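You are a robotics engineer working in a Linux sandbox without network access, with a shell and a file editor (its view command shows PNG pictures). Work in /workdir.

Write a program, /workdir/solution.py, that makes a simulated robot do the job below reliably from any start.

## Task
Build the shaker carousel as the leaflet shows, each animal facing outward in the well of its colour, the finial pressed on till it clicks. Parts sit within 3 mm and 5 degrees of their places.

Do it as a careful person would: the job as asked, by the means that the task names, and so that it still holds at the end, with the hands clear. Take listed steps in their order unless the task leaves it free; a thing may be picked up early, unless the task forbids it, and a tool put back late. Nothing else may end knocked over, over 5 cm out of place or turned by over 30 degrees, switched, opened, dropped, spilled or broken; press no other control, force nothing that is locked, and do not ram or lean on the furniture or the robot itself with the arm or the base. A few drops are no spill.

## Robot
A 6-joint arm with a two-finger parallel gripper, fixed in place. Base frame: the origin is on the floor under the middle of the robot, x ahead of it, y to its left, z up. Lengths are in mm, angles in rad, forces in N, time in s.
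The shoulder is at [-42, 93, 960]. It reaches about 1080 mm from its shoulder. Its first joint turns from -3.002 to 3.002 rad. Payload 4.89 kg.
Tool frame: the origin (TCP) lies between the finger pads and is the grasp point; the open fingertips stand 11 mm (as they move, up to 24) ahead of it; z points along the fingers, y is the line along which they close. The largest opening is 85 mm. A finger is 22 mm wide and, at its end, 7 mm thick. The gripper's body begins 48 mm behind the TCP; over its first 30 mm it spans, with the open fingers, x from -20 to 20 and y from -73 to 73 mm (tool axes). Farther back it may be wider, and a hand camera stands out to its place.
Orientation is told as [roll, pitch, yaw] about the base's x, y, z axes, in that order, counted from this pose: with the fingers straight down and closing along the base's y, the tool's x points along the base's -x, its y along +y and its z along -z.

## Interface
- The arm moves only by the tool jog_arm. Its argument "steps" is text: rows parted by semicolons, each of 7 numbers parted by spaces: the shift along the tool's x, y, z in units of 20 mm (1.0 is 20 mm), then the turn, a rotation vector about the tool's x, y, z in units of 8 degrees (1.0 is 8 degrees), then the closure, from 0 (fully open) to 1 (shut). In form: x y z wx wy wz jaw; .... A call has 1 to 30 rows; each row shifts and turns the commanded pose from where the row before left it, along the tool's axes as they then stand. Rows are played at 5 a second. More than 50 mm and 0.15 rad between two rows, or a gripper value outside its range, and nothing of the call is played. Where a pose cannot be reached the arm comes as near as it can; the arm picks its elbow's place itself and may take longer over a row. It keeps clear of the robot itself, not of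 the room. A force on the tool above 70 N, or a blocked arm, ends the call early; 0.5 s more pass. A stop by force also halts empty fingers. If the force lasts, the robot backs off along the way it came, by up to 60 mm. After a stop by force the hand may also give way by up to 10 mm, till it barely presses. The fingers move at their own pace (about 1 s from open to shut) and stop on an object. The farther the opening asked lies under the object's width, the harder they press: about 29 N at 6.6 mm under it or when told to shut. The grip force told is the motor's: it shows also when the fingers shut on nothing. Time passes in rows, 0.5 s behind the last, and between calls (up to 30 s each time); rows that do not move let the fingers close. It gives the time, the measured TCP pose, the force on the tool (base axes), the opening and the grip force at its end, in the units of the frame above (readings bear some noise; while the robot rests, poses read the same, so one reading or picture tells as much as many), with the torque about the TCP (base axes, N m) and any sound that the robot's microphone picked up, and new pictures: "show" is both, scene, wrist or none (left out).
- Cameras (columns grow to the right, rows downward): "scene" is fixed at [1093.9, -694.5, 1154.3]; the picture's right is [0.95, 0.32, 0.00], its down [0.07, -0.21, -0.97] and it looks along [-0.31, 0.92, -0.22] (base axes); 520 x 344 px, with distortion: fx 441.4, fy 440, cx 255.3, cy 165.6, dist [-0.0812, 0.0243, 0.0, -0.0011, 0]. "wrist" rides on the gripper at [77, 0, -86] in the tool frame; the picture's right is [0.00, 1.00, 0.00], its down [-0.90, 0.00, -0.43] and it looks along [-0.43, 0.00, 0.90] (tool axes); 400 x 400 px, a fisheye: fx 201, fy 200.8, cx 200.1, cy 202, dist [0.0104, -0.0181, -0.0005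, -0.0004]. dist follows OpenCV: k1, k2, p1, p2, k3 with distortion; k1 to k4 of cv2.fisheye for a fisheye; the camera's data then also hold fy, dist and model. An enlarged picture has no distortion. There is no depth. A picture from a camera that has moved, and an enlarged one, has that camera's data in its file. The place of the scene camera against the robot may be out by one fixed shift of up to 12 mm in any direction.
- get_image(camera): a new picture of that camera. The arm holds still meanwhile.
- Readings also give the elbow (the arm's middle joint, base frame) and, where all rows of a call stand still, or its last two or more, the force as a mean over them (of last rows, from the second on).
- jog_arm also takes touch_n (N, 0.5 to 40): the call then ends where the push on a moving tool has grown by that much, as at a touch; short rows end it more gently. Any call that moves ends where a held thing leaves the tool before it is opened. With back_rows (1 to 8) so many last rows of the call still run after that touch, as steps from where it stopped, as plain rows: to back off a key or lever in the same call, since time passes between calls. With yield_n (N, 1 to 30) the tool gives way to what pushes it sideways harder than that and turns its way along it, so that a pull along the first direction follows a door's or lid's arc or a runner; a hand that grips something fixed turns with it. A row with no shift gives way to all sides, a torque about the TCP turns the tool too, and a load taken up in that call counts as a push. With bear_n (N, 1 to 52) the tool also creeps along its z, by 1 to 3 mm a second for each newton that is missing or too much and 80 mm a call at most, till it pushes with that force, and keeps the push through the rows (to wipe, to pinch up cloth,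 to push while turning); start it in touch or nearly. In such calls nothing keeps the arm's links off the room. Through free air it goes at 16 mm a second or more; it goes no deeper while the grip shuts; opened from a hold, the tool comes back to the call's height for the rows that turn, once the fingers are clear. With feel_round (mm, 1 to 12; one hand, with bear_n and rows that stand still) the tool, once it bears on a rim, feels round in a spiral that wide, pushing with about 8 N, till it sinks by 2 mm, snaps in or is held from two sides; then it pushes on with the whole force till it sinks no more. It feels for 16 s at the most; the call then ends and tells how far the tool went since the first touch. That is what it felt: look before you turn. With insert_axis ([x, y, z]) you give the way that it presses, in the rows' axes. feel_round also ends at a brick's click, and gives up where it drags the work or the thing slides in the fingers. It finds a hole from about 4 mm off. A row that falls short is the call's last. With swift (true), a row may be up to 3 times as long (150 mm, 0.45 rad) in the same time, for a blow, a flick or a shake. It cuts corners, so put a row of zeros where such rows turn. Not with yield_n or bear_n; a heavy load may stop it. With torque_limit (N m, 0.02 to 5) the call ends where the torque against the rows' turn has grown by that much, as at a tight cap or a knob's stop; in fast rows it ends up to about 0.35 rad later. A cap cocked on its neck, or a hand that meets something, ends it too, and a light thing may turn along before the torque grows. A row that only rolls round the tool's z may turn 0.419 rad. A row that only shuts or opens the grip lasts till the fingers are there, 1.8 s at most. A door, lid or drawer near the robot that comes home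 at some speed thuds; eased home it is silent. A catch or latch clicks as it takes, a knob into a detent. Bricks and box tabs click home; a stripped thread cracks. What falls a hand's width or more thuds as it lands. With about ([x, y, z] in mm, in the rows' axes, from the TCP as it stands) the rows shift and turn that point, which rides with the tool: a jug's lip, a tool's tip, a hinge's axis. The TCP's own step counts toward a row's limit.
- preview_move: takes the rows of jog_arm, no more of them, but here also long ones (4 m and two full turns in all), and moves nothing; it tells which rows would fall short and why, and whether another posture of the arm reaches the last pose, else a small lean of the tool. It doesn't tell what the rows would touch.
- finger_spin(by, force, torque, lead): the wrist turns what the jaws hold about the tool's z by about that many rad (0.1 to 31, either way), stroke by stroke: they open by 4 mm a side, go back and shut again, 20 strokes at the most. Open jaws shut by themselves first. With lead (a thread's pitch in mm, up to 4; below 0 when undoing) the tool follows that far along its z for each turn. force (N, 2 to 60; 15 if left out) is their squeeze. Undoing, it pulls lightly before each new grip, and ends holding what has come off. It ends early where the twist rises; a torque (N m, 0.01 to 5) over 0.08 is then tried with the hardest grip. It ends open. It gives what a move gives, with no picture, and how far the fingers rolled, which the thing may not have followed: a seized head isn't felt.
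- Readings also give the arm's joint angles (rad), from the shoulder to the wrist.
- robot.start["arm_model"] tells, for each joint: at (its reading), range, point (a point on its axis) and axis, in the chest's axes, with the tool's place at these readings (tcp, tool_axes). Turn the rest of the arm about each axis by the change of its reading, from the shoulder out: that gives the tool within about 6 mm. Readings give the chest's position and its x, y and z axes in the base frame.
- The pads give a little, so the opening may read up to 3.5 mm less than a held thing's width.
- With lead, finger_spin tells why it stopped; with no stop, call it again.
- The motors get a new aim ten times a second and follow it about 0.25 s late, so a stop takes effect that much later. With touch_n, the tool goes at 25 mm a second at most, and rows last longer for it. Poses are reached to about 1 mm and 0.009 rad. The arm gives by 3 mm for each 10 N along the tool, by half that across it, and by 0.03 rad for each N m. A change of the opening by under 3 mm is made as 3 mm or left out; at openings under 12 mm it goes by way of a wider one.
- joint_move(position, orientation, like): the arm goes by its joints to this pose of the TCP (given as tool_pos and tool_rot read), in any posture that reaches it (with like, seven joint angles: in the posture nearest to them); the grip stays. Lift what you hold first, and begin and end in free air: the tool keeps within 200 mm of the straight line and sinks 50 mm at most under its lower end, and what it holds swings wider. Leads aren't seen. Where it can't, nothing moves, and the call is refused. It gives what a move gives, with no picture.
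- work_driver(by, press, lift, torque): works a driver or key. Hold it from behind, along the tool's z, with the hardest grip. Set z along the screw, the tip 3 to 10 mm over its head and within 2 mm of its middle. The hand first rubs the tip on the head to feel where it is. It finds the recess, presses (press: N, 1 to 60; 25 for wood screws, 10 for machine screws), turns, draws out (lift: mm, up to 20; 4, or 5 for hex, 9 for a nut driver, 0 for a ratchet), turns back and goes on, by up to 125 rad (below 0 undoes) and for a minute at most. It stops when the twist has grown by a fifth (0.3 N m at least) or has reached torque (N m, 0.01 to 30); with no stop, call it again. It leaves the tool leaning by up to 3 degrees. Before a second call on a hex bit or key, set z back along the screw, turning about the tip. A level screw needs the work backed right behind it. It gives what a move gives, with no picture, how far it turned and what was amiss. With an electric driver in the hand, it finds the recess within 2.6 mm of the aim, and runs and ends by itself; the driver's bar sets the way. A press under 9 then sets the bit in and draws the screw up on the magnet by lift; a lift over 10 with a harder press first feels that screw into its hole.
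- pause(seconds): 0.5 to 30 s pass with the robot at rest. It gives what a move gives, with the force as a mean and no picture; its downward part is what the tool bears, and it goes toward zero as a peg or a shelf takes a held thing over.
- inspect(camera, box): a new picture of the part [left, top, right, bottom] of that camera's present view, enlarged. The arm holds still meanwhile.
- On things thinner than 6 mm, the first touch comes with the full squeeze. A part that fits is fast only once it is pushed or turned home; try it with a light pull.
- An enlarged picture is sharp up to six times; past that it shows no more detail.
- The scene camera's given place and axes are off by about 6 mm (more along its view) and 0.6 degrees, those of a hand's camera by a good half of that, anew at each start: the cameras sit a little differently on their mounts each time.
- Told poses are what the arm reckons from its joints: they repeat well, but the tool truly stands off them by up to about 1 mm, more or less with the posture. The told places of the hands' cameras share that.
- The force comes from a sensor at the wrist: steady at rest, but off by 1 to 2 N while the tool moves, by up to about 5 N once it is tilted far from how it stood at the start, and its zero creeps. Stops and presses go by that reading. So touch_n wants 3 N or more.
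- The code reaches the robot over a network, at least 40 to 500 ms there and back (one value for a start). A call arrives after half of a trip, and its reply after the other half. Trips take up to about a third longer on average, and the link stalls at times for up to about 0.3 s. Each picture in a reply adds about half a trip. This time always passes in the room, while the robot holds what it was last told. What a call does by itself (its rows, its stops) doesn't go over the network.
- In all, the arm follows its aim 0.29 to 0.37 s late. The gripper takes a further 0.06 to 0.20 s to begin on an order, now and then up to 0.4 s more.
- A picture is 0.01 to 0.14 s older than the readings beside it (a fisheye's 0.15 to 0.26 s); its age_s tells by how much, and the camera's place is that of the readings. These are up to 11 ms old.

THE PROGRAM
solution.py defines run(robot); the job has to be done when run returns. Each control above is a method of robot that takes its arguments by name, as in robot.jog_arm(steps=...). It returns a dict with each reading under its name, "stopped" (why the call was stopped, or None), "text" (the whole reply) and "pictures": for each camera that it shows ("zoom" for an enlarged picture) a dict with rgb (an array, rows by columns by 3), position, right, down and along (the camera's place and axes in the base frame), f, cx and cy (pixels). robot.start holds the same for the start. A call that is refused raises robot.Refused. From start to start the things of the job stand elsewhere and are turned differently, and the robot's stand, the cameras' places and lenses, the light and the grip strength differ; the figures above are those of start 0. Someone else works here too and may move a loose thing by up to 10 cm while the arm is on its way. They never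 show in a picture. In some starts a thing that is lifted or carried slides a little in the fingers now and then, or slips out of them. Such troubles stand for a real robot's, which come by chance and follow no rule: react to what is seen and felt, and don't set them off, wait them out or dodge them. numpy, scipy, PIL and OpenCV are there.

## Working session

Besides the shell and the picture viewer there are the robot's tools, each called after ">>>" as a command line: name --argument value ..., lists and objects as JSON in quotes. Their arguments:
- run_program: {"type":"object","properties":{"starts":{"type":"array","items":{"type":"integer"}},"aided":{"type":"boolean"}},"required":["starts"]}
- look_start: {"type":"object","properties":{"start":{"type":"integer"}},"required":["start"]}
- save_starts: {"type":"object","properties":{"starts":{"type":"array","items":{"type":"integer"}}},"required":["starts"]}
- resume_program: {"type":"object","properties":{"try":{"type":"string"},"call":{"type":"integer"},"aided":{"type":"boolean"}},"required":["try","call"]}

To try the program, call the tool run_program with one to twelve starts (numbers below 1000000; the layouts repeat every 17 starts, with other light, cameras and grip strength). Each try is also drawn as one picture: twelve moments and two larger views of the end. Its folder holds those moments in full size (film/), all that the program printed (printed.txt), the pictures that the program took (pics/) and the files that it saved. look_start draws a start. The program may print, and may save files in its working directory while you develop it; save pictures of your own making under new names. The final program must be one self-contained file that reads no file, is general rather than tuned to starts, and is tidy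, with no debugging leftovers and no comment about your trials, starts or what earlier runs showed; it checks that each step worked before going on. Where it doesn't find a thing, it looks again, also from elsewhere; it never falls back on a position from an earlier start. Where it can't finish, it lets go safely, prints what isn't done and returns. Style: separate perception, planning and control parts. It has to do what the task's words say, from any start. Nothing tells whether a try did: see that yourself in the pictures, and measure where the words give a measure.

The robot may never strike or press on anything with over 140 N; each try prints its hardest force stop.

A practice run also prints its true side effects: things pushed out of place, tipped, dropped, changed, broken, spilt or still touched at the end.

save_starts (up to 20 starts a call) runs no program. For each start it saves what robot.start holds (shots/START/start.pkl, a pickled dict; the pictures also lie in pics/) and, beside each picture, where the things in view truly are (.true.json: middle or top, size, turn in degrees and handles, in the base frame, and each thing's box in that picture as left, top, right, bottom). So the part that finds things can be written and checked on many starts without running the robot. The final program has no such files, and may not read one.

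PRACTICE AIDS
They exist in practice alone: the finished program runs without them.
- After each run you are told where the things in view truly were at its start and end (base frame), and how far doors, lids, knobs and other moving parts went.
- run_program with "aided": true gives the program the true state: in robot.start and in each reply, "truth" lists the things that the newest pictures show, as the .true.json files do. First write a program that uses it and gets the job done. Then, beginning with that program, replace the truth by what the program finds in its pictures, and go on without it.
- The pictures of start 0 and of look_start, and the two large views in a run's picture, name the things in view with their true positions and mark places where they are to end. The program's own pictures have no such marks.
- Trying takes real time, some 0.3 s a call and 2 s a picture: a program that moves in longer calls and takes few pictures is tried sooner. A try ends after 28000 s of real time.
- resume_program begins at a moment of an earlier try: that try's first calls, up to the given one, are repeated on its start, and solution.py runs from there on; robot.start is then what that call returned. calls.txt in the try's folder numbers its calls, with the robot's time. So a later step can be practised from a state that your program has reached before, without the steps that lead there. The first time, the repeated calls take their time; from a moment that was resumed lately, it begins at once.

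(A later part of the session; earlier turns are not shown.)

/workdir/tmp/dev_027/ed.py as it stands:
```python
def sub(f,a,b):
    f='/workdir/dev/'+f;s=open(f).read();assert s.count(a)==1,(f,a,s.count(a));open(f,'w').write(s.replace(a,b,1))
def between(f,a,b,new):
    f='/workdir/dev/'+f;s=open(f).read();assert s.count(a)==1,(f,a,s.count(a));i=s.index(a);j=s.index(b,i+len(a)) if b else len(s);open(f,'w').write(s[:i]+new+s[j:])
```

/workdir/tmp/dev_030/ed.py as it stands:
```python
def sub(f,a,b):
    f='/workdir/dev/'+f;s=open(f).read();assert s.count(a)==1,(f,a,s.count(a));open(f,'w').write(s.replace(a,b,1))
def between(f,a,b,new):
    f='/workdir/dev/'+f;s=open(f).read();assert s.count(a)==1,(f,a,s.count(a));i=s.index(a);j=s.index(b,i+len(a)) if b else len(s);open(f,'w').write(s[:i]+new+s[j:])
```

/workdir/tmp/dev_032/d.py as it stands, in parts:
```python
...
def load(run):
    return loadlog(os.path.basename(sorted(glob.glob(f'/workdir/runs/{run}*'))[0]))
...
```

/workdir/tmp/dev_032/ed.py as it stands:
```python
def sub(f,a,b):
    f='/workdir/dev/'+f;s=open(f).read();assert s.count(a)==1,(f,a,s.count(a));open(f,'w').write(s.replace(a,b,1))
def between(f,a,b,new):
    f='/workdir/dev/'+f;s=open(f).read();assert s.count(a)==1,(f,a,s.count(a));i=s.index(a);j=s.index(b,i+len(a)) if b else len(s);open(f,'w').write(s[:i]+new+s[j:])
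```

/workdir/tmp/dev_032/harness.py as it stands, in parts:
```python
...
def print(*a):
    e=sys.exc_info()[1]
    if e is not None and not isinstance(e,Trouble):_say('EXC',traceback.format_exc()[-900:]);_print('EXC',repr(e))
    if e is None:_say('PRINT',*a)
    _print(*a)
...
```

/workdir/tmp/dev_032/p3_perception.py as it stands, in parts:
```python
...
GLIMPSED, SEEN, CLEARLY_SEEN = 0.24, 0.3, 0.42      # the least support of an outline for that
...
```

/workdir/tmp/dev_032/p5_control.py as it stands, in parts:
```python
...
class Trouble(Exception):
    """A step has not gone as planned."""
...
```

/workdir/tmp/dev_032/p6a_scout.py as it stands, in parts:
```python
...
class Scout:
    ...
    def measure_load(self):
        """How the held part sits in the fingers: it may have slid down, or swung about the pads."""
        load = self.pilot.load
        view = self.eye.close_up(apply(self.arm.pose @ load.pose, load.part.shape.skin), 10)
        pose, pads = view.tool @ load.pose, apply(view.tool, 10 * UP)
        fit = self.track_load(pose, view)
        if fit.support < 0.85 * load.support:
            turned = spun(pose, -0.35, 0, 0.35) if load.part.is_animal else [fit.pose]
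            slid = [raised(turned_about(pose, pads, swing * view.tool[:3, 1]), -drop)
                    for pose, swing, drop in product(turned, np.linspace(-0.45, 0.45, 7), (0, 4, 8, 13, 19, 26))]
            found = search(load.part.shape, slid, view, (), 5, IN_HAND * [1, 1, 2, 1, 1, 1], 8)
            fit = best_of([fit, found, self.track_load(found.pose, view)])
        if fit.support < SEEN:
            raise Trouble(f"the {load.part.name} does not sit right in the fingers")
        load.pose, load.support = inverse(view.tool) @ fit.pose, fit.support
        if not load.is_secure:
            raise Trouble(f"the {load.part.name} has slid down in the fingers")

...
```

View /workdir/tmp/a.png

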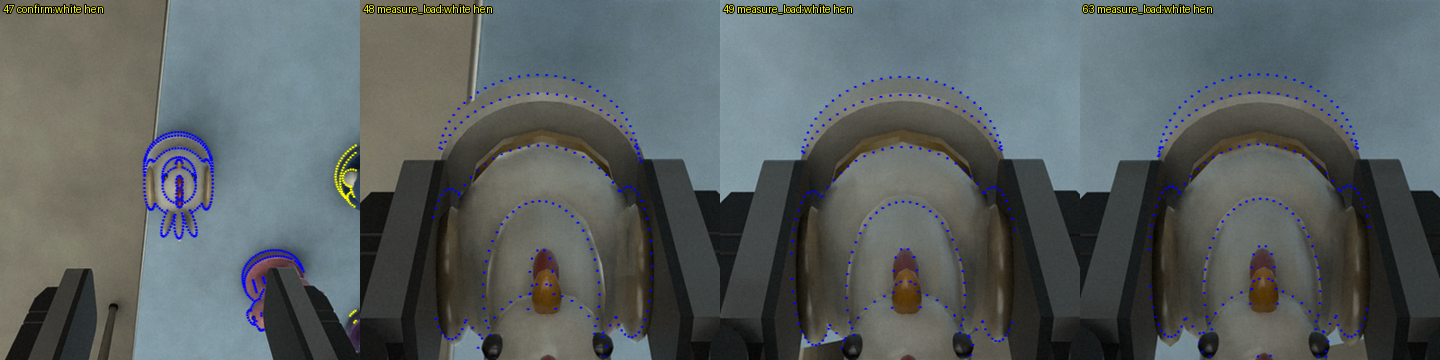

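```bash
cd /workdir; cat > tmp/h23.py <<'E'
import glob,re,collections,numpy as np
S=collections.defaultdict(list)
for f in sorted(glob.glob('runs/02[5-9]*/log.txt')+glob.glob('runs/03*/log.txt')):
    blocks=re.split(r'\n(?=\[[^\]]*\] picture)',open(f).read())
    for b in blocks[1:]:
        tag=b.split('\n')[0].split('picture ')[1];best={}
        for m in re.finditer(r'(track|refine|search) (\w+) ([a-z ]*?) ?sup ([-\d.]+)',b):
            k=(m[2].replace('track_load','load').replace('measure_load','load')+('@line' if tag.startswith('line_up') else ''),m[3] or tag.split(':')[1]);best[k]=max(best.get(k,-1),float(m[4]))
        for k,v in best.items():S[k].append((v,f[5:17]))
for k in sorted(S):
    v=sorted(S[k]);a=np.array([x for x,_ in v])
    if len(a)>20 and np.percentile(a,5)<0.38 and k[0]!='find_disc':print(k,len(a),'med',np.median(a).round(2),[f'{x:.2f}/{r[-3:]}' for x,r in v[:7]])
E
python3 tmp/h23.py
```

```text
('confirm', 'pink pig') 65 med 0.4 ['0.32/41/', '0.33/41/', '0.34/202', '0.36/202', '0.36/239', '0.37/203', '0.37/219']
('cross_check', 'pink pig') 80 med 0.3 ['0.03/41/', '0.04/41/', '0.04/41/', '0.04/41/', '0.05/41/', '0.05/41/', '0.05/41/']
('identify', 'blue rabbit') 67 med 0.47 ['0.14/201', '0.22/235', '0.23/201', '0.24/235', '0.41/224', '0.41/225', '0.44/41/']
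('identify', 'finial') 124 med 0.52 ['0.26/202', '0.34/202', '0.34/202', '0.34/202', '0.35/202', '0.35/202', '0.35/202']
('identify', 'green owl') 101 med 0.5 ['0.24/206', '0.24/206', '0.24/206', '0.25/206', '0.26/206', '0.26/206', '0.27/206']
('identify', 'pink pig') 144 med 0.38 ['0.15/41/', '0.16/41/', '0.16/41/', '0.16/41/', '0.17/41/', '0.17/41/', '0.17/41/']
('identify', 'small tray') 140 med 0.22 ['0.06/48/', '0.07/48/', '0.08/48/', '0.08/48/', '0.08/48/', '0.08/48/', '0.08/48/']
('identify', 'white hen') 80 med 0.44 ['0.21/43/', '0.22/43/', '0.22/43/', '0.23/43/', '0.23/43/', '0.23/43/', '0.25/43/']
('load', 'blue rabbit') 65 med 0.38 ['0.33/241', '0.34/212', '0.34/220', '0.34/223', '0.34/228', '0.34/237', '0.35/45/']
('load', 'pink pig') 73 med 0.41 ['0.34/41/', '0.35/41/', '0.35/41/', '0.35/41/', '0.35/215', '0.36/41/', '0.36/202']
('load', 'white hen') 74 med 0.4 ['0.29/225', '0.29/240', '0.30/240', '0.30/240', '0.30/240', '0.31/240', '0.32/240']
('load@line', 'blue rabbit') 60 med 0.42 ['0.13/235', '0.37/202', '0.37/214', '0.37/225', '0.38/201', '0.38/202', '0.38/207']
('load@line', 'orange fox') 57 med 0.42 ['0.34/239', '0.36/215', '0.36/222', '0.38/201', '0.38/250', '0.39/45/', '0.39/202']
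('load@line', 'red dog') 58 med 0.4 ['0.34/226', '0.35/202', '0.35/226', '0.35/250', '0.36/201', '0.36/209', '0.37/202']
('measure_built', 'small tray') 621 med 0.52 ['0.18/224', '0.18/224', '0.19/224', '0.19/224', '0.20/224', '0.21/224', '0.21/224']
('search_built', 'small tray') 36 med 0.13 ['0.11/224', '0.11/224', '0.11/224', '0.11/224', '0.11/224', '0.11/224', '0.11/224']
('sits_right', 'black cat') 130 med 0.42 ['0.24/248', '0.35/203', '0.35/211', '0.35/230', '0.35/248', '0.36/204', '0.36/217']
('sits_right', 'pink pig') 134 med 0.42 ['0.34/45/', '0.34/249', '0.34/250', '0.36/45/', '0.36/45/', '0.36/201', '0.36/202']
```

```bash
cd /workdir/dev; python3 - <<'E'
from ed import *
sub('p6a_scout.py','''        if fit.support < SEEN:
            raise Trouble(f"the {load.part.name} does not sit right in the fingers")''','''        if fit.support < GLIMPSED:
            raise Trouble(f"the {load.part.name} does not sit right in the fingers")''')
E
cd ..; for r in 031_start232 033_start250; do grep -B14 "cannot be put" runs/$r/log.txt | grep -E "transfer|track |search|TROUBLE" | sed -e 's/ \+/ /g' | cut -c1-140; done; for r in 031_start227 033_start240 033_start248; do grep -B45 -E "does not sit right$" runs/$r/log.txt | grep -E "CHECK|bear_n|TOUCH|track track_load|TROUBLE|track sits" | sed -e 's/ \+/ /g' | cut -c1-140|tail -9; echo; done
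```

```text
[172 p57 32s] track track_load pink pig sup 0.25 at [510.5 337.2 770.7] d [-0.6 -0.4 1. ] rot [-1.3 2.9 -2.7]
[172 p57 33s] search measure_load sup 0.40 at [510.1 337.3 770.1] d [-0.9 -0.2 0.4] rot [0.1 2.7 2.3]
[172 p57 33s] track track_load pink pig sup 0.42 at [510.2 337.4 770.3] d [0.1 0. 0.2] rot [ 0.1 0.1 -0. ]
[172 p57 33s] TROUBLE the pink pig cannot be put there as it is held
[229 p77 33s] track track_load brown bear sup 0.40 at [843.3 324.9 769.6] d [1.3 1.2 0.5] rot [ 0.1 -2. -0.7]
[229 p77 34s] search measure_load sup 0.40 at [842.6 323.1 770.2] d [ 0.6 -0.6 1.1] rot [-0.1 -0.4 1.2]
[229 p77 34s] track track_load brown bear sup 0.40 at [842.6 323.1 770.3] d [-0. -0. 0.1] rot [-0. -0.1 -0.1]
[229 p77 34s] TROUBLE the brown bear cannot be put there as it is held
[144 p51 26s] track track_load blue rabbit sup 0.35 at [576.1 408.1 771.9] d [-0. -0. 0.] rot [-0. 0. 0.1]
[146 p52 26s] track track_load blue rabbit sup 0.38 at [487.2 704.7 801.3] d [-0. 0.5 0.6] rot [-0.6 0.2 -2.4]
[153 p53 27s] track sits_right blue rabbit sup 0.49 at [488.4 704.3 777.4] d [0.1 0.6 0.2] rot [ 0.1 0. -2.3]
[153 p53 27s] CHECK blue rabbit False [ 0.5 -0.3 0.2] [ 0.1 -2.3]
[155 p54 28s] track sits_right blue rabbit sup 0.49 at [488.2 704.5 777.3] d [ 0.1 0.5 -0. ] rot [-0.1 -0.1 -1. ]
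[155 p54 28s] CHECK blue rabbit False [ 0.4 -0.3 -0. ] [ 0.1 -3.4]
[157 p55 28s] track sits_right blue rabbit sup 0.51 at [488.7 704.2 777.3] d [ 0.4 0.3 -0.1] rot [-0. -0. -0.7]
[157 p55 28s] CHECK blue rabbit False [ 0.2 -0.5 -0.1] [ 0.1 -4.1]
[157 p55 28s] TROUBLE the blue rabbit does not sit right

[447 p140 73s] track track_load purple owl sup 0.53 at [713.2 305. 770.1] d [0.2 0.3 0.7] rot [-0. -2. -0.1]
[449 p141 73s] track track_load purple owl sup 0.51 at [525.4 506.1 895.6] d [-0.1 0. 0.7] rot [-0.1 -0.2 -7.4]
[456 p142 75s] track sits_right purple owl sup 0.48 at [525.8 505.3 870.3] d [ 0.4 0.1 -0.2] rot [ 0. -0.1 -7. ]
[456 p142 75s] CHECK purple owl False [ 0.1 0.4 -0.2] [ 0.1 -7.2]
[458 p143 76s] track sits_right purple owl sup 0.53 at [525.6 505.5 870.8] d [ 0.4 0.1 -0.3] rot [ 0.1 -0. -1.5]
[458 p143 76s] CHECK purple owl False [ 0. 0.4 -0.3] [ 0.1 -8.7]
[460 p144 78s] track sits_right purple owl sup 0.57 at [525.7 505.5 870.6] d [ 0.3 0. -0.1] rot [ 0. -0. 0.8]
[460 p144 78s] CHECK purple owl False [ 0.1 0.3 -0.1] [ 0. -7.9]
[460 p144 78s] TROUBLE the purple owl does not sit right

[247 p78 39s] track track_load black cat sup 0.40 at [477.5 583.2 799.3] d [-0.4 0.3 0. ] rot [-0.3 -1.3 0.4]
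[247 p78 40s] track track_load black cat sup 0.40 at [479.1 581.8 799.3] d [-0.1 0.1 -0. ] rot [-0.1 -0.1 0.2]
[254 p79 41s] track sits_right black cat sup 0.36 at [482. 581.1 777.1] d [ 4.1 -3.2 -0.1] rot [-0.1 -0. 1.1]
[254 p79 41s] CHECK black cat False [-5.2 0.5 -0.1] [0.1 0.9]
[256 p80 42s] track sits_right black cat sup 0.35 at [481.9 581.4 776.9] d [ 4.1 -2.8 -0.1] rot [-0.2 0. -0.3]
[256 p80 42s] CHECK black cat False [-5. 0.1 -0.1] [0.2 0.6]
[258 p81 43s] track sits_right black cat sup 0.24 at [478.8 583.8 777.2] d [ 0.8 -0.6 0.1] rot [-0. -0. -0.7]
[258 p81 43s] CHECK black cat False [-5. 0.1 -0.1] [0.2 0.6]
[258 p81 43s] TROUBLE the black cat does not sit right
```

```bash
cd /workdir; dev/lg 033_start248 "add black cat" 44 150 | grep -v "track_load"; dev/sh 033_start248 78,79,80,81 1.0 4
```

```text
[236 p74] === add black cat
[236 p74] transfer black cat ('lean 30 dir -180 open 53', [4.6, -0.0, 39.5])
[239 p75] confirm black cat sup 0.51 at [805.5 656.6 740.4] d [-0.1 -0.5 -0.2] rot [-0. 0. 0.2]
[239 p75] confirm black cat sup 0.51 at [805.6 657. 740.2] d [ 0.1 0.4 -0.2] rot [ 0. 0. -0.1]
[241 p75] jog_arm 17 touch_n=6 [805.8, 652.5, 779.4] F [-0.6, -0.3, -1.1] w 53.1 
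[247 p78] measure_load sup 0.40 at [479.2 581.7 799.3] d [ 1.2 -1.2 -0. ] rot [ 0.1 4.4 -0.5]
[247 p78] measure_built large tray sup 0.49 at [549.1 538. 770.7] d [0. 0.2 0.1] rot [-0.1 -0.1 0. ]
[248 p78] jog_arm 2 touch_n=5 [477.1, 585.0, 836.6] F [1.4, 0.2, -0.6] w 33.6 
[249 p78] jog_arm 3 touch_n=4.5 [476.7, 585.5, 824.0] F [1.7, 0.2, -0.3] w 33.6 
[250 p78] jog_arm 9 touch_n=3.5 [476.8, 585.5, 817.3] F [1.7, 0.3, 2.3] w 33.6 
[251 p78] jog_arm 2 touch_n=3.5 [476.8, 585.5, 816.8] F [1.5, -0.1, 4.6] w 33.6 
[254 p79] measure_built large tray sup 0.55 at [549.1 537.9 770.6] d [ 0. -0.2 0.1] rot [-0. -0.1 -0. ]
[254 p79] sits_right black cat sup 0.36 at [482. 581.1 777.1] d [ 4.1 -3.2 -0.1] rot [-0.1 -0. 1.1]
[254 p79] CHECK black cat False [-5.2 0.5 -0.1] [0.1 0.9]
[256 p80] measure_built large tray sup 0.56 at [549. 537.8 770.4] d [-0.1 -0. -0.1] rot [-0. -0. 0.]
[256 p80] sits_right black cat sup 0.35 at [481.9 581.4 776.9] d [ 4.1 -2.8 -0.1] rot [-0.2 0. -0.3]
[256 p80] CHECK black cat False [-5. 0.1 -0.1] [0.2 0.6]
[258 p81] measure_built large tray sup 0.52 at [549.3 538.1 770.5] d [0.3 0.3 0. ] rot [ 0. -0. 0.1]
[258 p81] sits_right black cat sup 0.24 at [478.8 583.8 777.2] d [ 0.8 -0.6 0.1] rot [-0. -0. -0.7]
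[258 p81] CHECK black cat False [-5. 0.1 -0.1] [0.2 0.6]
[258 p81] TROUBLE the black cat does not sit right
[284 p93] identify black cat sup 0.33 at [478.5 584.8 779. ] d [-3.6 3.3 2.1] rot [ 1.2 -2.4 1.4]
[284 p93] identify black cat sup 0.43 at [475.1 589. 779.4] d [-7.1 7.7 -0.6] rot [ 2.1 1.3 -0.6]
[284 p93] identify black cat sup 0.50 at [476.5 586.5 778.2] d [ 1.4 -2.5 -1.2] rot [ 0.9 1.3 -1. ]
```

View /workdir/tmp/a.png

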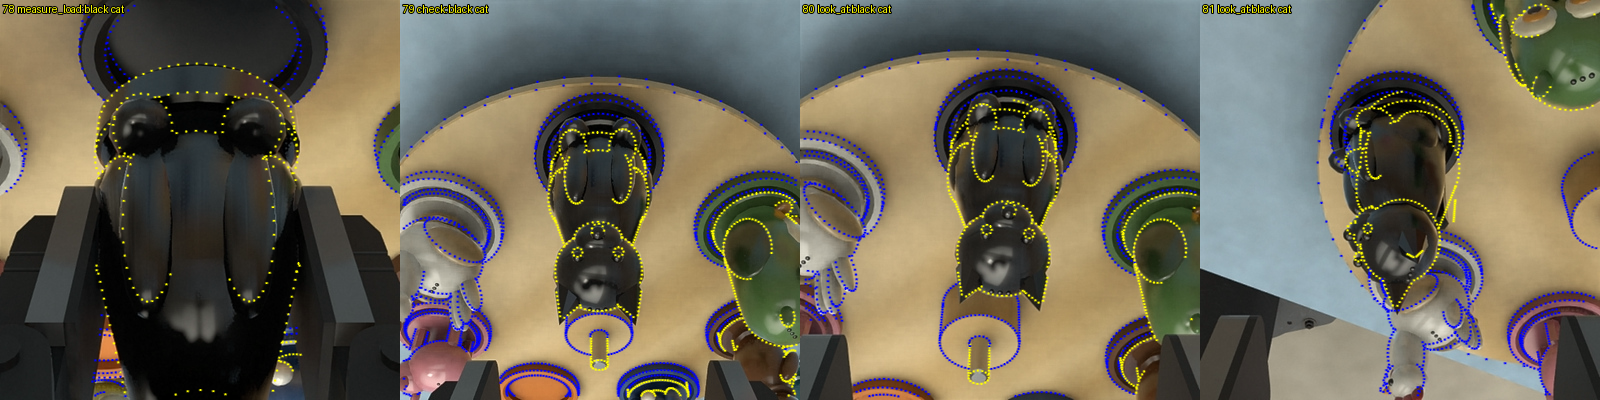

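```bash
cd /workdir; ls; ls dev; cat dev/build.sh; wc -l dev/*.py
```

```text
dev
pics
runs
shots
solution.py
start0
tmp
acc.py
acc2.py
animals0.txt
animals1.txt
build.sh
collect.py
d.py
devlib.py
ed.py
fitan.py
harness.py
lg
lib0.py
p1_geometry.py
p2_kit.py
p2b_robot.py
p3_perception.py
p3b_survey.py
p3c_bench.py
p4_planning.py
p5_control.py
p6a_scout.py
p6b_builder.py
res
sh
sm
x_drop.py
x_nopress.py
x_r224.py
x_redo.py
#!/bin/bash
# usage: build.sh [extra files appended after the parts]
cd /workdir
cat dev/p1_geometry.py dev/p2_kit.py dev/p2b_robot.py dev/p3*.py $(ls dev/p4*.py 2>/dev/null) dev/p5_control.py $(ls dev/p6*.py 2>/dev/null) "$@" > solution.py
python3 -c "import ast;ast.parse(open('solution.py').read())"
    27 dev/acc.py
    24 dev/acc2.py
    15 dev/collect.py
    42 dev/d.py
   145 dev/devlib.py
     4 dev/ed.py
    51 dev/fitan.py
    90 dev/harness.py
    89 dev/lib0.py
   263 dev/p1_geometry.py
   198 dev/p2_kit.py
   111 dev/p2b_robot.py
   258 dev/p3_perception.py
   121 dev/p3b_survey.py
   341 dev/p3c_bench.py
   348 dev/p4_planning.py
   157 dev/p5_control.py
   239 dev/p6a_scout.py
   305 dev/p6b_builder.py
    16 dev/x_drop.py
     9 dev/x_nopress.py
     9 dev/x_r224.py
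    10 dev/x_redo.py
  2872 total
```

```bash
cd /workdir; dev/build.sh; awk 'length>120' solution.py | wc -l; wc solution.py; sed -n 1,470p solution.py
```

```text
0
  2341  13881 118152 solution.py
"""Builds the shaker carousel as its leaflet shows.

Parts of this file: geometry, the kit's shapes, perception, planning, control, and the job itself.
Lengths are in mm, angles in rad. A pose is a 4 x 4 matrix. A part's frame lies in the middle of its
underside, with z along its axis and, for an animal, x the way that it faces.
"""
import re
from collections import Counter
from dataclasses import dataclass, field
from functools import cached_property, lru_cache
from itertools import product

import cv2
import numpy as np
from scipy import ndimage
from scipy.optimize import linear_sum_assignment
from scipy.spatial import cKDTree
from scipy.spatial.transform import Rotation

# ======================================================================================================
# Geometry
# ======================================================================================================

UP = np.array([0.0, 0.0, 1.0])


def norm(v):
    return np.sqrt(np.einsum("...i,...i", v, v))


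def unit(v):
    v = np.asarray(v, float)
    return v / (norm(v)[..., None] + 1e-12)


def wrap(angle):
    return (angle + np.pi) % (2 * np.pi) - np.pi


def heading(angle):
    return np.array([np.cos(angle), np.sin(angle), 0.0])


def azimuth(v):
    return np.arctan2(v[1], v[0])


def turn(vector):
    return Rotation.from_rotvec(vector).as_matrix()


def turn_vector(matrix):
    return Rotation.from_matrix(matrix).as_rotvec()


def frame(position=(0, 0, 0), axes=np.eye(3)):
    pose = np.eye(4)
    pose[:3, :3], pose[:3, 3] = axes, position
    return pose


def standing(position, yaw=0.0):
    return frame(position, turn(yaw * UP))


def shifted(pose, shift):
    return frame(pose[:3, 3] + shift, pose[:3, :3])


def raised(pose, height):
    return shifted(pose, height * UP)


def turned_about(pose, point, vector):
    axes = turn(vector)
    return frame(point + axes @ (pose[:3, 3] - point), axes @ pose[:3, :3])


def inverse(pose):
    return np.linalg.inv(pose)


def apply(pose, points):
    return np.asarray(points, float) @ pose[:3, :3].T + pose[:3, 3]


def yaw_of(pose):
    return np.arctan2(pose[1, 0] - pose[0, 1], pose[0, 0] + pose[1, 1])


def tilt_of(pose):
    return np.arccos(np.clip(pose[2, 2], -1, 1))


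def is_near(pose, other):
    return norm(pose[:3, 3] - other[:3, 3]) < 10 and norm(turn_vector(pose[:3, :3].T @ other[:3, :3])) < 0.25


def across(axis):
    """Two unit vectors square to an axis and to each other."""
    first = unit(np.cross(axis, UP if abs(axis[2]) < 0.9 else [0, 1, 0]))
    return first, np.cross(axis, first)


def circle(count):
    angles = np.arange(count) * 2 * np.pi / count
    return np.stack([np.cos(angles), np.sin(angles)], 1)


class Ball:
    """An ellipsoid, pitched about y, then rolled about x and turned about z (degrees)."""

    def __init__(self, x, y, z, rx, ry, rz, pitch=0.0, roll=0.0, yaw=0.0):
        self.centre, self.radii = np.array([x, y, z], float), np.array([rx, ry, rz], float)
        self.axes = Rotation.from_euler("yxz", [pitch, roll, yaw], degrees=True).as_matrix()
        self.circle = circle(int(np.clip(5 * self.radii.mean(), 8, 64)))

    def outline(self, eye):
        eye = (eye - self.centre) @ self.axes / self.radii
        first, second = across(unit(eye))
        size = np.sqrt(max(1 - 1 / (eye @ eye), 0))
        points = eye / (eye @ eye) + size * self.circle @ [first, second]
        tangents = self.circle @ [second, -first]
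        return self.centre + points * self.radii @ self.axes.T, tangents * self.radii @ self.axes.T

    def hides(self, points, eye):
        scale = self.axes / (self.radii - 0.1)
        start, way = (points - self.centre) @ scale, (eye - points) @ scale
        share = np.clip(-(start * way).sum(1) / (way * way).sum(1), 0, 1)
        return norm(start + share[:, None] * way) < 1

    def skin(self, spacing):
        count = int(4 * np.pi * self.radii.mean() ** 2 / spacing ** 2) + 6
        height = (np.arange(count) + 0.5) * 2 / count - 1
        angle, ring = np.arange(count) * 2.399963, np.sqrt(1 - height ** 2)
        sphere = np.stack([ring * np.cos(angle), ring * np.sin(angle), height], 1)
        return self.centre + sphere * self.radii @ self.axes.T


class Cone:
    """A cylinder or a cut cone between two points. Ends that blend into other solids show no rim."""

    def __init__(self, x0, y0, z0, r0, x1, y1, z1, r1, rims=True):
        self.start, end = np.array([x0, y0, z0], float), np.array([x1, y1, z1], float)
        self.length, self.axis = norm(end - self.start), unit(end - self.start)
        self.radius, self.slope = r0, (r1 - r0) / self.length
        self.plane = np.array(across(self.axis))
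        self.rims = [Ring(*centre, r, self.axis) for centre, r in ((self.start, r0), (end, r1)) if rims]
        self.stations = np.arange(1, self.length - 0.5, 1.5)[:, None]

    def outline(self, eye):
        curves = [(np.zeros((0, 3)),) * 2] + [rim.outline(eye) for rim in self.rims]
        side = self.plane @ (eye - self.start)
        cosine = (self.radius + self.slope * (eye - self.start) @ self.axis) / (norm(side) + 1e-9)
        if abs(cosine) < 1:
            for angle in azimuth(side) + np.arccos(cosine) * np.array([-1, 1]):
                out = heading(angle)[:2] @ self.plane
                line = self.axis + self.slope * out
                points = self.start + self.radius * out + self.stations * line
                curves.append((points, np.broadcast_to(line, points.shape)))
        return [np.vstack(column) for column in zip(*curves)]

    def hides(self, points, eye):
        start, way = points - self.start, eye - points
        height, climb = start @ self.axis, way @ self.axis + 1e-9
        ends = np.sort([(0.05 - height) / climb, (self.length - 0.05 - height) / climb], 0)
        enter, leave = np.maximum(ends[0], 0), np.minimum(ends[1], 1)
        side, drift = start @ self.plane.T, way @ self.plane.T
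        radius, growth = self.radius - 0.1 + self.slope * height, self.slope * climb
        a = (drift * drift).sum(1) - growth ** 2
        b = (side * drift).sum(1) - radius * growth
        shares = np.array([enter, leave, np.clip(-b / (a + 1e-12), enter, leave)])
        outside = a * shares ** 2 + 2 * b * shares + (side * side).sum(1) - radius ** 2
        return (enter < leave) & (outside.min(0) < 0)

    def skin(self, spacing):
        end = self.radius + self.slope * self.length
        steps = int(self.length * np.hypot(1, self.slope) / spacing) + 2
        levels = [(h, self.radius + self.slope * h) for h in np.linspace(0, self.length, steps)]
        levels += [(self.length, r) for r in np.arange(end - spacing, 0, -spacing)]
        return np.vstack([self.start + h * self.axis + r * circle(int(6.3 * r / spacing) + 4) @ self.plane
                          for h, r in levels])


class Cup(Cone):
    """An upright ring wall round a floor."""

    def __init__(self, x, y, floor, rim, inner, outer):
        super().__init__(x, y, floor, outer, x, y, rim, outer)
        self.inner = inner
        self.rims += [Ring(x, y, floor, inner), Ring(x, y, rim, inner)]

    def hides(self, points, eye):
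        start, way = points - self.start, eye - points
        leaving = start + way * np.maximum((self.length - start[:, 2:]) / way[:, 2:], 0)
        through_mouth = np.maximum(norm(start[:, :2]), norm(leaving[:, :2])) < self.inner + 0.1
        return super().hides(points, eye) & ~through_mouth


class Ring:
    """A circular edge that hides nothing: the mouth of a hole, the border of a stripe."""

    def __init__(self, x, y, z, radius, axis=UP):
        first, second = across(axis)
        around = circle(int(np.clip(4 * radius, 12, 72)))
        self.points = [x, y, z] + radius * around @ [first, second]
        self.tangents = around @ [second, -first]

    def outline(self, eye):
        return self.points, self.tangents


class Line:
    """A straight edge that hides nothing."""

    def __init__(self, x0, y0, z0, x1, y1, z1):
        self.points = np.linspace([x0, y0, z0], [x1, y1, z1], 14)
        self.tangents = np.broadcast_to(self.points[1] - self.points[0], self.points.shape)

    def outline(self, eye):
        return self.points, self.tangents


class Box:
    """A box along the axes of its frame."""

    def __init__(self, low, high):
        self.low, self.high = np.minimum(low, high), np.maximum(low, high)

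    def hides(self, points, eye):
        way = eye - points + 1e-9
        ends = np.sort([(self.low - points) / way, (self.high - points) / way], 0)
        return np.maximum(ends[0].max(1), 0) < np.minimum(ends[1].min(1), 1)

    def skin(self, spacing):
        """Only the corners, whatever the spacing."""
        return np.stack(np.meshgrid(*zip(self.low, self.high)), -1).reshape(-1, 3)

    def distance(self, points):
        """Distance of points from the box; below zero inside it."""
        beyond = np.maximum(self.low - points, points - self.high)
        return norm(np.maximum(beyond, 0)) + np.minimum(beyond.max(1), 0)


class Shape:
    """A rigid thing made of solids, with further edges drawn on them. It rests on the first, standing or lying."""

    def __init__(self, solids, marks=()):
        self.solids, self.marks = list(solids), list(marks)
        self.skin, self.sole = np.vstack([solid.skin(4.0) for solid in self.solids]), self.solids[0].skin(4.0)
        self.height, self.radius = self.skin[:, 2].max(), norm(self.skin[:, :2]).max()
        self.middle = UP * (self.height + self.skin[:, 2].min()) / 2
        self.reach = norm(self.skin - self.middle).max()

    def hides(self, points, eye):
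        return np.any([solid.hides(points, eye) for solid in self.solids], 0)

    def outline(self, eye):
        """The edges seen from a point of the shape's frame, as points and tangents."""
        curves = [piece.outline(eye) for piece in self.solids + self.marks]
        points, tangents = (np.vstack(column) for column in zip(*curves))
        seen = ~self.hides(points, eye)
        return points[seen], unit(tangents[seen])


# ======================================================================================================
# The kit
# ======================================================================================================

def lathe(*levels, rims=True):
    """A turned body from its radius at several heights."""
    return [Cone(0, 0, z0, r0, 0, 0, z1, r1, rims) for (z0, r0), (z1, r1) in zip(levels, levels[1:])]


def pair(x, y, z, rx, ry, rz, pitch=0.0, roll=0.0):
    """An ellipsoid and its mirror image."""
    return [Ball(x, side * y, z, rx, ry, rz, pitch, side * roll) for side in (1, -1)]


def limbs(x0, y0, z0, r0, x1, y1, z1, r1):
    """A cone and its mirror image."""
    return [Cone(x0, side * y0, z0, r0, x1, side * y1, z1, r1, False) for side in (1, -1)]


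def shaker(*solids):
    return Shape(lathe((0, 18.4), (6.8, 18.4)) + list(solids))


def sitting(*solids):
    """The body that cat, dog and fox share."""
    return shaker(
        Ball(0, 0, 21.8, 17.6, 16.8, 16.6), *lathe((25.5, 17.2), (53.3, 9.5), rims=False),
        Ball(3.1, 0, 63.2, 12.2, 13.4, 12.5), *pair(14.7, 5.9, 67.5, 1.2, 1.4, 1.4),
        *pair(13.6, 7, 26.6, 3.7, 4.3, 15.4), *pair(15.2, 8.9, 11.8, 6.7, 4.8, 4.3),
        *pair(-1.2, 13.4, 18.1, 9.6, 5.1, 11.4, 0, -4), *solids)


def column(radius, height, pin, top):
    stripes = [Ring(0, 0, z, radius) for z in (6.9, 11.4, height - 12.6, height - 8.1)]
    return Shape(lathe((0, radius), (height - 0.5, radius)) + lathe((height - 0.5, pin), (top - 0.7, pin)),
                 stripes + [Ring(0, 0, 0, 4.7)])


def ring_of_wells(radius, *paints):
    """The frames of a tray's wells, anticlockwise: x points outward."""
    angles = np.arange(len(paints)) * 2 * np.pi / len(paints)
    return {paint: standing(radius * heading(angle) + UP * WELL_FLOOR, angle) for paint, angle in zip(paints, angles)}


def tray(radius, hole, wells):
    walls = [Cup(*pose[:2, 3], WELL_FLOOR, WELL_RIM, 19.5, 24.6) for pose in wells.values()]
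    return Shape(lathe((0, radius), (WELL_FLOOR, radius)) + lathe((WELL_FLOOR, 16), (27.9, 16)) + walls,
                 [Ring(0, 0, 27.9, hole)])


def canopy():
    stripes = [Line(*(82 * way + 8.1 * UP), *(32 * way + 17.9 * UP))
               for way in map(heading, np.arange(16) * np.pi / 8)]
    return Shape(lathe((0, 84.2), (7.7, 84.2), (21.4, 14.2), (34.7, 14.2)), stripes + [Ring(0, 0, 34.7, 3.8)])


def finial():
    knob = lathe((11, 10.9), (14.3, 5), (19.5, 8.2), rims=False) + lathe((22.5, 8.1), (27, 5.9), rims=False)
    return Shape(lathe((0, 10.9), (11, 10.9)) + knob + [Ball(0, 0, 21, 8.6, 8.6, 4.5), Ball(0, 0, 26, 5.9, 5.9, 5.3)],
                 [Ring(0, 0, 0, 4.3)])


@dataclass(eq=False, repr=False)
class Part:
    name: str
    shape: Shape
    colour: tuple                       # red, green and blue, as shares of the table's
    grip: tuple = None                  # lowest and highest level for the pads, and the width there
    carrier: "Part" = None              # the part that it rests on
    seat: np.ndarray = None             # its pose on that part
    lead_in: float = 0.0                # how far above its seat it meets the pin or the well's rim
    folds: int = 0                      # its edges look the same so many times in a turn; 0: always
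    spots: list = field(default_factory=list)       # places and colours that tell those turns apart
    is_animal: bool = False

    @property
    def is_disc(self):
        return self.shape.radius > 50

    @property
    def guide(self):
        """The part whose pin or well takes it."""
        return FOOT if self is LARGE_TRAY else self.carrier

    @property
    def hides_guide(self):
        """Whether, with this part held over its seat, the camera sees the guide not at all or only edge on."""
        return self.is_disc or self is FINIAL

    def width(self, direction):
        """Its width at the grip, between pads that are turned so far from its flanks."""
        low, high, flanks = self.grip
        skin = self.shape.skin[(self.shape.skin[:, 2] > low) & (self.shape.skin[:, 2] < high)]
        growth = np.abs(skin @ heading(direction + np.pi / 2)).max() - np.abs(skin[:, 1]).max()
        return flanks + 2 * max(growth, 0) * self.is_animal

    @property
    def storey(self):
        """The height of its underside in the finished carousel."""
        return self.carrier.storey + self.seat[2, 3] if self.carrier else 0.0


WELL_FLOOR, WELL_RIM = 6.5, 11.5
LARGE_WELLS = ring_of_wells(85.0, "white", "pink", "orange", "blue", "brown", "green", "black")
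SMALL_WELLS = ring_of_wells(53.1, "yellow", "purple", "red", "teal")

POINTED_EARS = limbs(1.6, 8.1, 70.7, 5, 1.6, 10.7, 81.1, 0.4)
THIN_TAIL = Cone(-17.7, 9.4, 21.5, 2.3, -15.2, 6.5, 39.7, 2.3, False)
CAT = sitting(Ball(13.6, 0, 60, 4.4, 7.1, 5.3), Ball(18, 0, 61.9, 1.9, 1.8, 2), *POINTED_EARS, THIN_TAIL)
DOG = sitting(Ball(14.6, 0, 60.1, 8.9, 6.6, 5.5), Ball(24.1, 0, 61.8, 1.9, 1.8, 2),
              *pair(1.5, 14.4, 62.5, 6.4, 2.9, 10.2), THIN_TAIL)
FOX = sitting(Ball(15.5, 0, 60.6, 8.7, 3.9, 4, -3), Ball(24.1, 0, 61.8, 1.9, 1.8, 2), *POINTED_EARS,
              Ball(-15.1, 7.9, 29.4, 4.3, 5.7, 19.5), Ball(-14.6, 8, 45.7, 3.5, 4, 6.2))
HEN = shaker(
    Ball(-1.5, 0, 22.5, 17.4, 15.2, 14.4), *pair(-1.7, 13.8, 25.3, 12.9, 3.1, 7.9, 3, -4),
    Ball(9.6, 0, 41.9, 7.2, 7.4, 14.5), Ball(10.2, 0, 55.1, 7.7, 7, 7.3), Ball(18.7, 0, 55.1, 2.9, 1.5, 1.2),
    Ball(17.7, 0, 48.8, 1.4, 1.3, 3.5), Ball(6.4, 0, 62.7, 2.4, 1.3, 3.6), Ball(10.5, 0, 64.3, 2.4, 1.3, 3.6),
    Ball(14.7, 0, 62.7, 2.4, 1.3, 3.6), *pair(14.5, 5.7, 57, 1.3, 1.2, 1.4),
    Ball(-16.2, 0, 38.4, 3.4, 2.2, 11.1, -10), *pair(-15.6, 5.1, 36.6, 3.7, 2.1, 11.3, -13, -13))
PIG = shaker(
    Ball(-3.2, 0, 27.2, 16.1, 13.3, 12.9), Ball(10.7, 0, 30.7, 8.4, 8.9, 9), Ball(18.9, 0, 29.2, 2.2, 4.7, 3.5),
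    *pair(16.3, 3.9, 35.6, 1.3, 1.4, 1.3), *pair(10.5, 6.7, 40.2, 1.8, 2.9, 4, 0, -19),
    *limbs(8, 6.8, 6, 3.1, 8, 6.8, 21, 3.1), *limbs(-11.5, 6.6, 6, 3.1, -11.5, 6.6, 21, 3.1),
    Ball(-20.3, 0, 31.3, 2.4, 0.8, 2.7))
RABBIT = shaker(
    Ball(-2.7, 0, 20.7, 14.9, 13.2, 14.3), Ball(4.4, 0, 25.2, 7.9, 10, 11.1), Ball(9.4, 0, 39.2, 10, 8.6, 8),
    Ball(18.6, 0, 40.5, 1.2, 1.2, 1.2), *pair(4, 4.4, 57.9, 2.1, 3, 14, -14, -7),
    *pair(-4, 11.3, 17, 10.6, 4.6, 9), *pair(10.6, 6.5, 10.8, 6.3, 3.6, 3.4), Ball(-17.5, 0, 17.5, 4.2, 4.3, 4.3))
BEAR = shaker(
    Ball(-1.6, 0, 27.9, 13.1, 14.6, 19.8), Cone(-1.3, 0, 6, 10.8, -1.1, 0, 13.5, 11, False),
    *lathe((42.8, 10.5), (46, 10.7), rims=False), Ball(0.7, 0, 56.8, 11.4, 12.8, 12.1),
    Ball(11.6, 0, 53.7, 5.1, 5.4, 4.4), Ball(16.2, 0, 55.3, 2, 1.9, 1.9), *pair(11.4, 4.8, 61, 1.4, 1.3, 1.3),
    *pair(0, 9.6, 67.4, 2.2, 4.1, 4.3), *pair(5, 13.6, 34.4, 3.9, 3.7, 10.4, -28),
    *pair(8.7, 9.6, 13, 8.5, 5.2, 5.2), Ball(9.8, 0, 28, 3.4, 8.8, 11.9))
OWL = shaker(
    *lathe((6.8, 12.4), (19.2, 16), (49, 15.3), rims=False), Ball(0, 0, 49.5, 15.2, 15.1, 17),
    *pair(2.4, 9.8, 64.6, 2.2, 2.2, 5.9, 0, -25), *pair(13.3, 6.5, 51.3, 2.4, 6.7, 6.8),
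    *pair(15.2, 6.4, 51.2, 1.6, 3.6, 3.6), Ball(16.3, 0, 44.8, 1.8, 1.5, 3.7),
    *pair(-2.6, 15.1, 30.8, 9.3, 3, 15.7), *pair(13.1, 4.8, 9, 3.7, 3.2, 2.5))

WOOD = (1.34, 0.97, 0.61)
PAINTS = {
    "white": (1.16, 0.98, 0.86), "pink": (1.27, 0.78, 0.76), "orange": (0.94, 0.51, 0.30),
    "blue": (0.44, 0.51, 0.66), "brown": (0.57, 0.40, 0.32), "green": (0.53, 0.61, 0.38),
    "black": (0.29, 0.27, 0.27), "yellow": (1.09, 0.82, 0.37), "purple": (0.63, 0.43, 0.58),
    "red": (0.74, 0.32, 0.28), "teal": (0.41, 0.57, 0.53)}


def level(height):
    return frame(UP * height)


def animal(name, shape, grip, carrier):
    paint = name.split()[0]
    return Part(name, shape, PAINTS[paint], grip, carrier, {**LARGE_WELLS, **SMALL_WELLS}[paint],
                lead_in=WELL_RIM - WELL_FLOOR, folds=1, is_animal=True)


def well_spots(wells):
    return [(pose[:3, 3], PAINTS[paint]) for paint, pose in wells.items()]


FOOT = Part("foot", Shape(lathe((0, 95), (14.7, 95), (20, 90.1)) + lathe((20, 3.9), (75.5, 3.9))),
            (0.74, 0.44, 0.30))
BEARING = Part("bearing", Shape(lathe((0, 21), (9.6, 21)), [Ring(0, 0, 9.6, 4.5)]), (1.23, 0.86, 0.32),
               (2.5, 10, 42), FOOT, level(20), 56)
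LARGE_TRAY = Part("large tray", tray(113, 4.2, LARGE_WELLS), WOOD,
                  (13, 28, 32), BEARING, level(10), 46, 7, well_spots(LARGE_WELLS))
THICK_COLUMN = Part("thick column", column(14.9, 66, 4.8, 112), (0.81, 0.38, 0.32),
                    (46, 66, 30), LARGE_TRAY, level(28), 18)
SMALL_TRAY = Part("small tray", tray(79.8, 4.9, SMALL_WELLS), WOOD,
                  (13, 28, 32), THICK_COLUMN, level(66), 46, 4, well_spots(SMALL_WELLS))
THIN_COLUMN = Part("thin column", column(12.4, 64, 3.8, 109), (0.45, 0.50, 0.59),
                   (43, 64, 25), SMALL_TRAY, level(28), 18)
CANOPY = Part("canopy", canopy(), (1.10, 0.70, 0.60), (23, 35, 28.4), THIN_COLUMN, level(64), 45, 16,
              [(60 * heading((index + 0.5) * np.pi / 8) + 12.4 * UP, PAINTS[("red", "white")[index % 2]])
               for index in range(16)])
FINIAL = Part("finial", finial(), (0.79, 0.58, 0.27), (4, 13, 22), CANOPY, level(35), 10)

# In this order the shakers keep their tray nearly balanced.
LOWER_SHAKERS = [
    animal("white hen", HEN, (12, 34, 33.5), LARGE_TRAY),
    animal("blue rabbit", RABBIT, (10, 30, 31.5), LARGE_TRAY),
    animal("green owl", OWL, (16, 45, 36), LARGE_TRAY),
    animal("pink pig", PIG, (16, 38, 26.6), LARGE_TRAY),
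    animal("brown bear", BEAR, (18, 44, 34.5), LARGE_TRAY),
    animal("black cat", CAT, (14, 32, 37), LARGE_TRAY),
    animal("orange fox", FOX, (14, 32, 37), LARGE_TRAY)]
UPPER_SHAKERS = [
    animal("yellow hen", HEN, (12, 34, 33.5), SMALL_TRAY),
    animal("red dog", DOG, (14, 32, 37), SMALL_TRAY),
    animal("purple owl", OWL, (16, 45, 36), SMALL_TRAY),
    animal("teal bear", BEAR, (18, 44, 34.5), SMALL_TRAY)]
STEPS = [BEARING, LARGE_TRAY, *LOWER_SHAKERS, THICK_COLUMN, SMALL_TRAY, *UPPER_SHAKERS, THIN_COLUMN, CANOPY, FINIAL]
PARTS = [FOOT] + STEPS
DECKS = {FOOT: 20.0, LARGE_TRAY: WELL_FLOOR, SMALL_TRAY: WELL_FLOOR, CANOPY: 13.0}     # where a fallen thing may rest


# ======================================================================================================
# The robot's body
# ======================================================================================================

FULL_OPENING = 85.2
PAD_WIDTH, PAD_LENGTH = 22.0, 37.5
FINGERS_DOWN = np.diag([-1.0, 1.0, -1.0])
```

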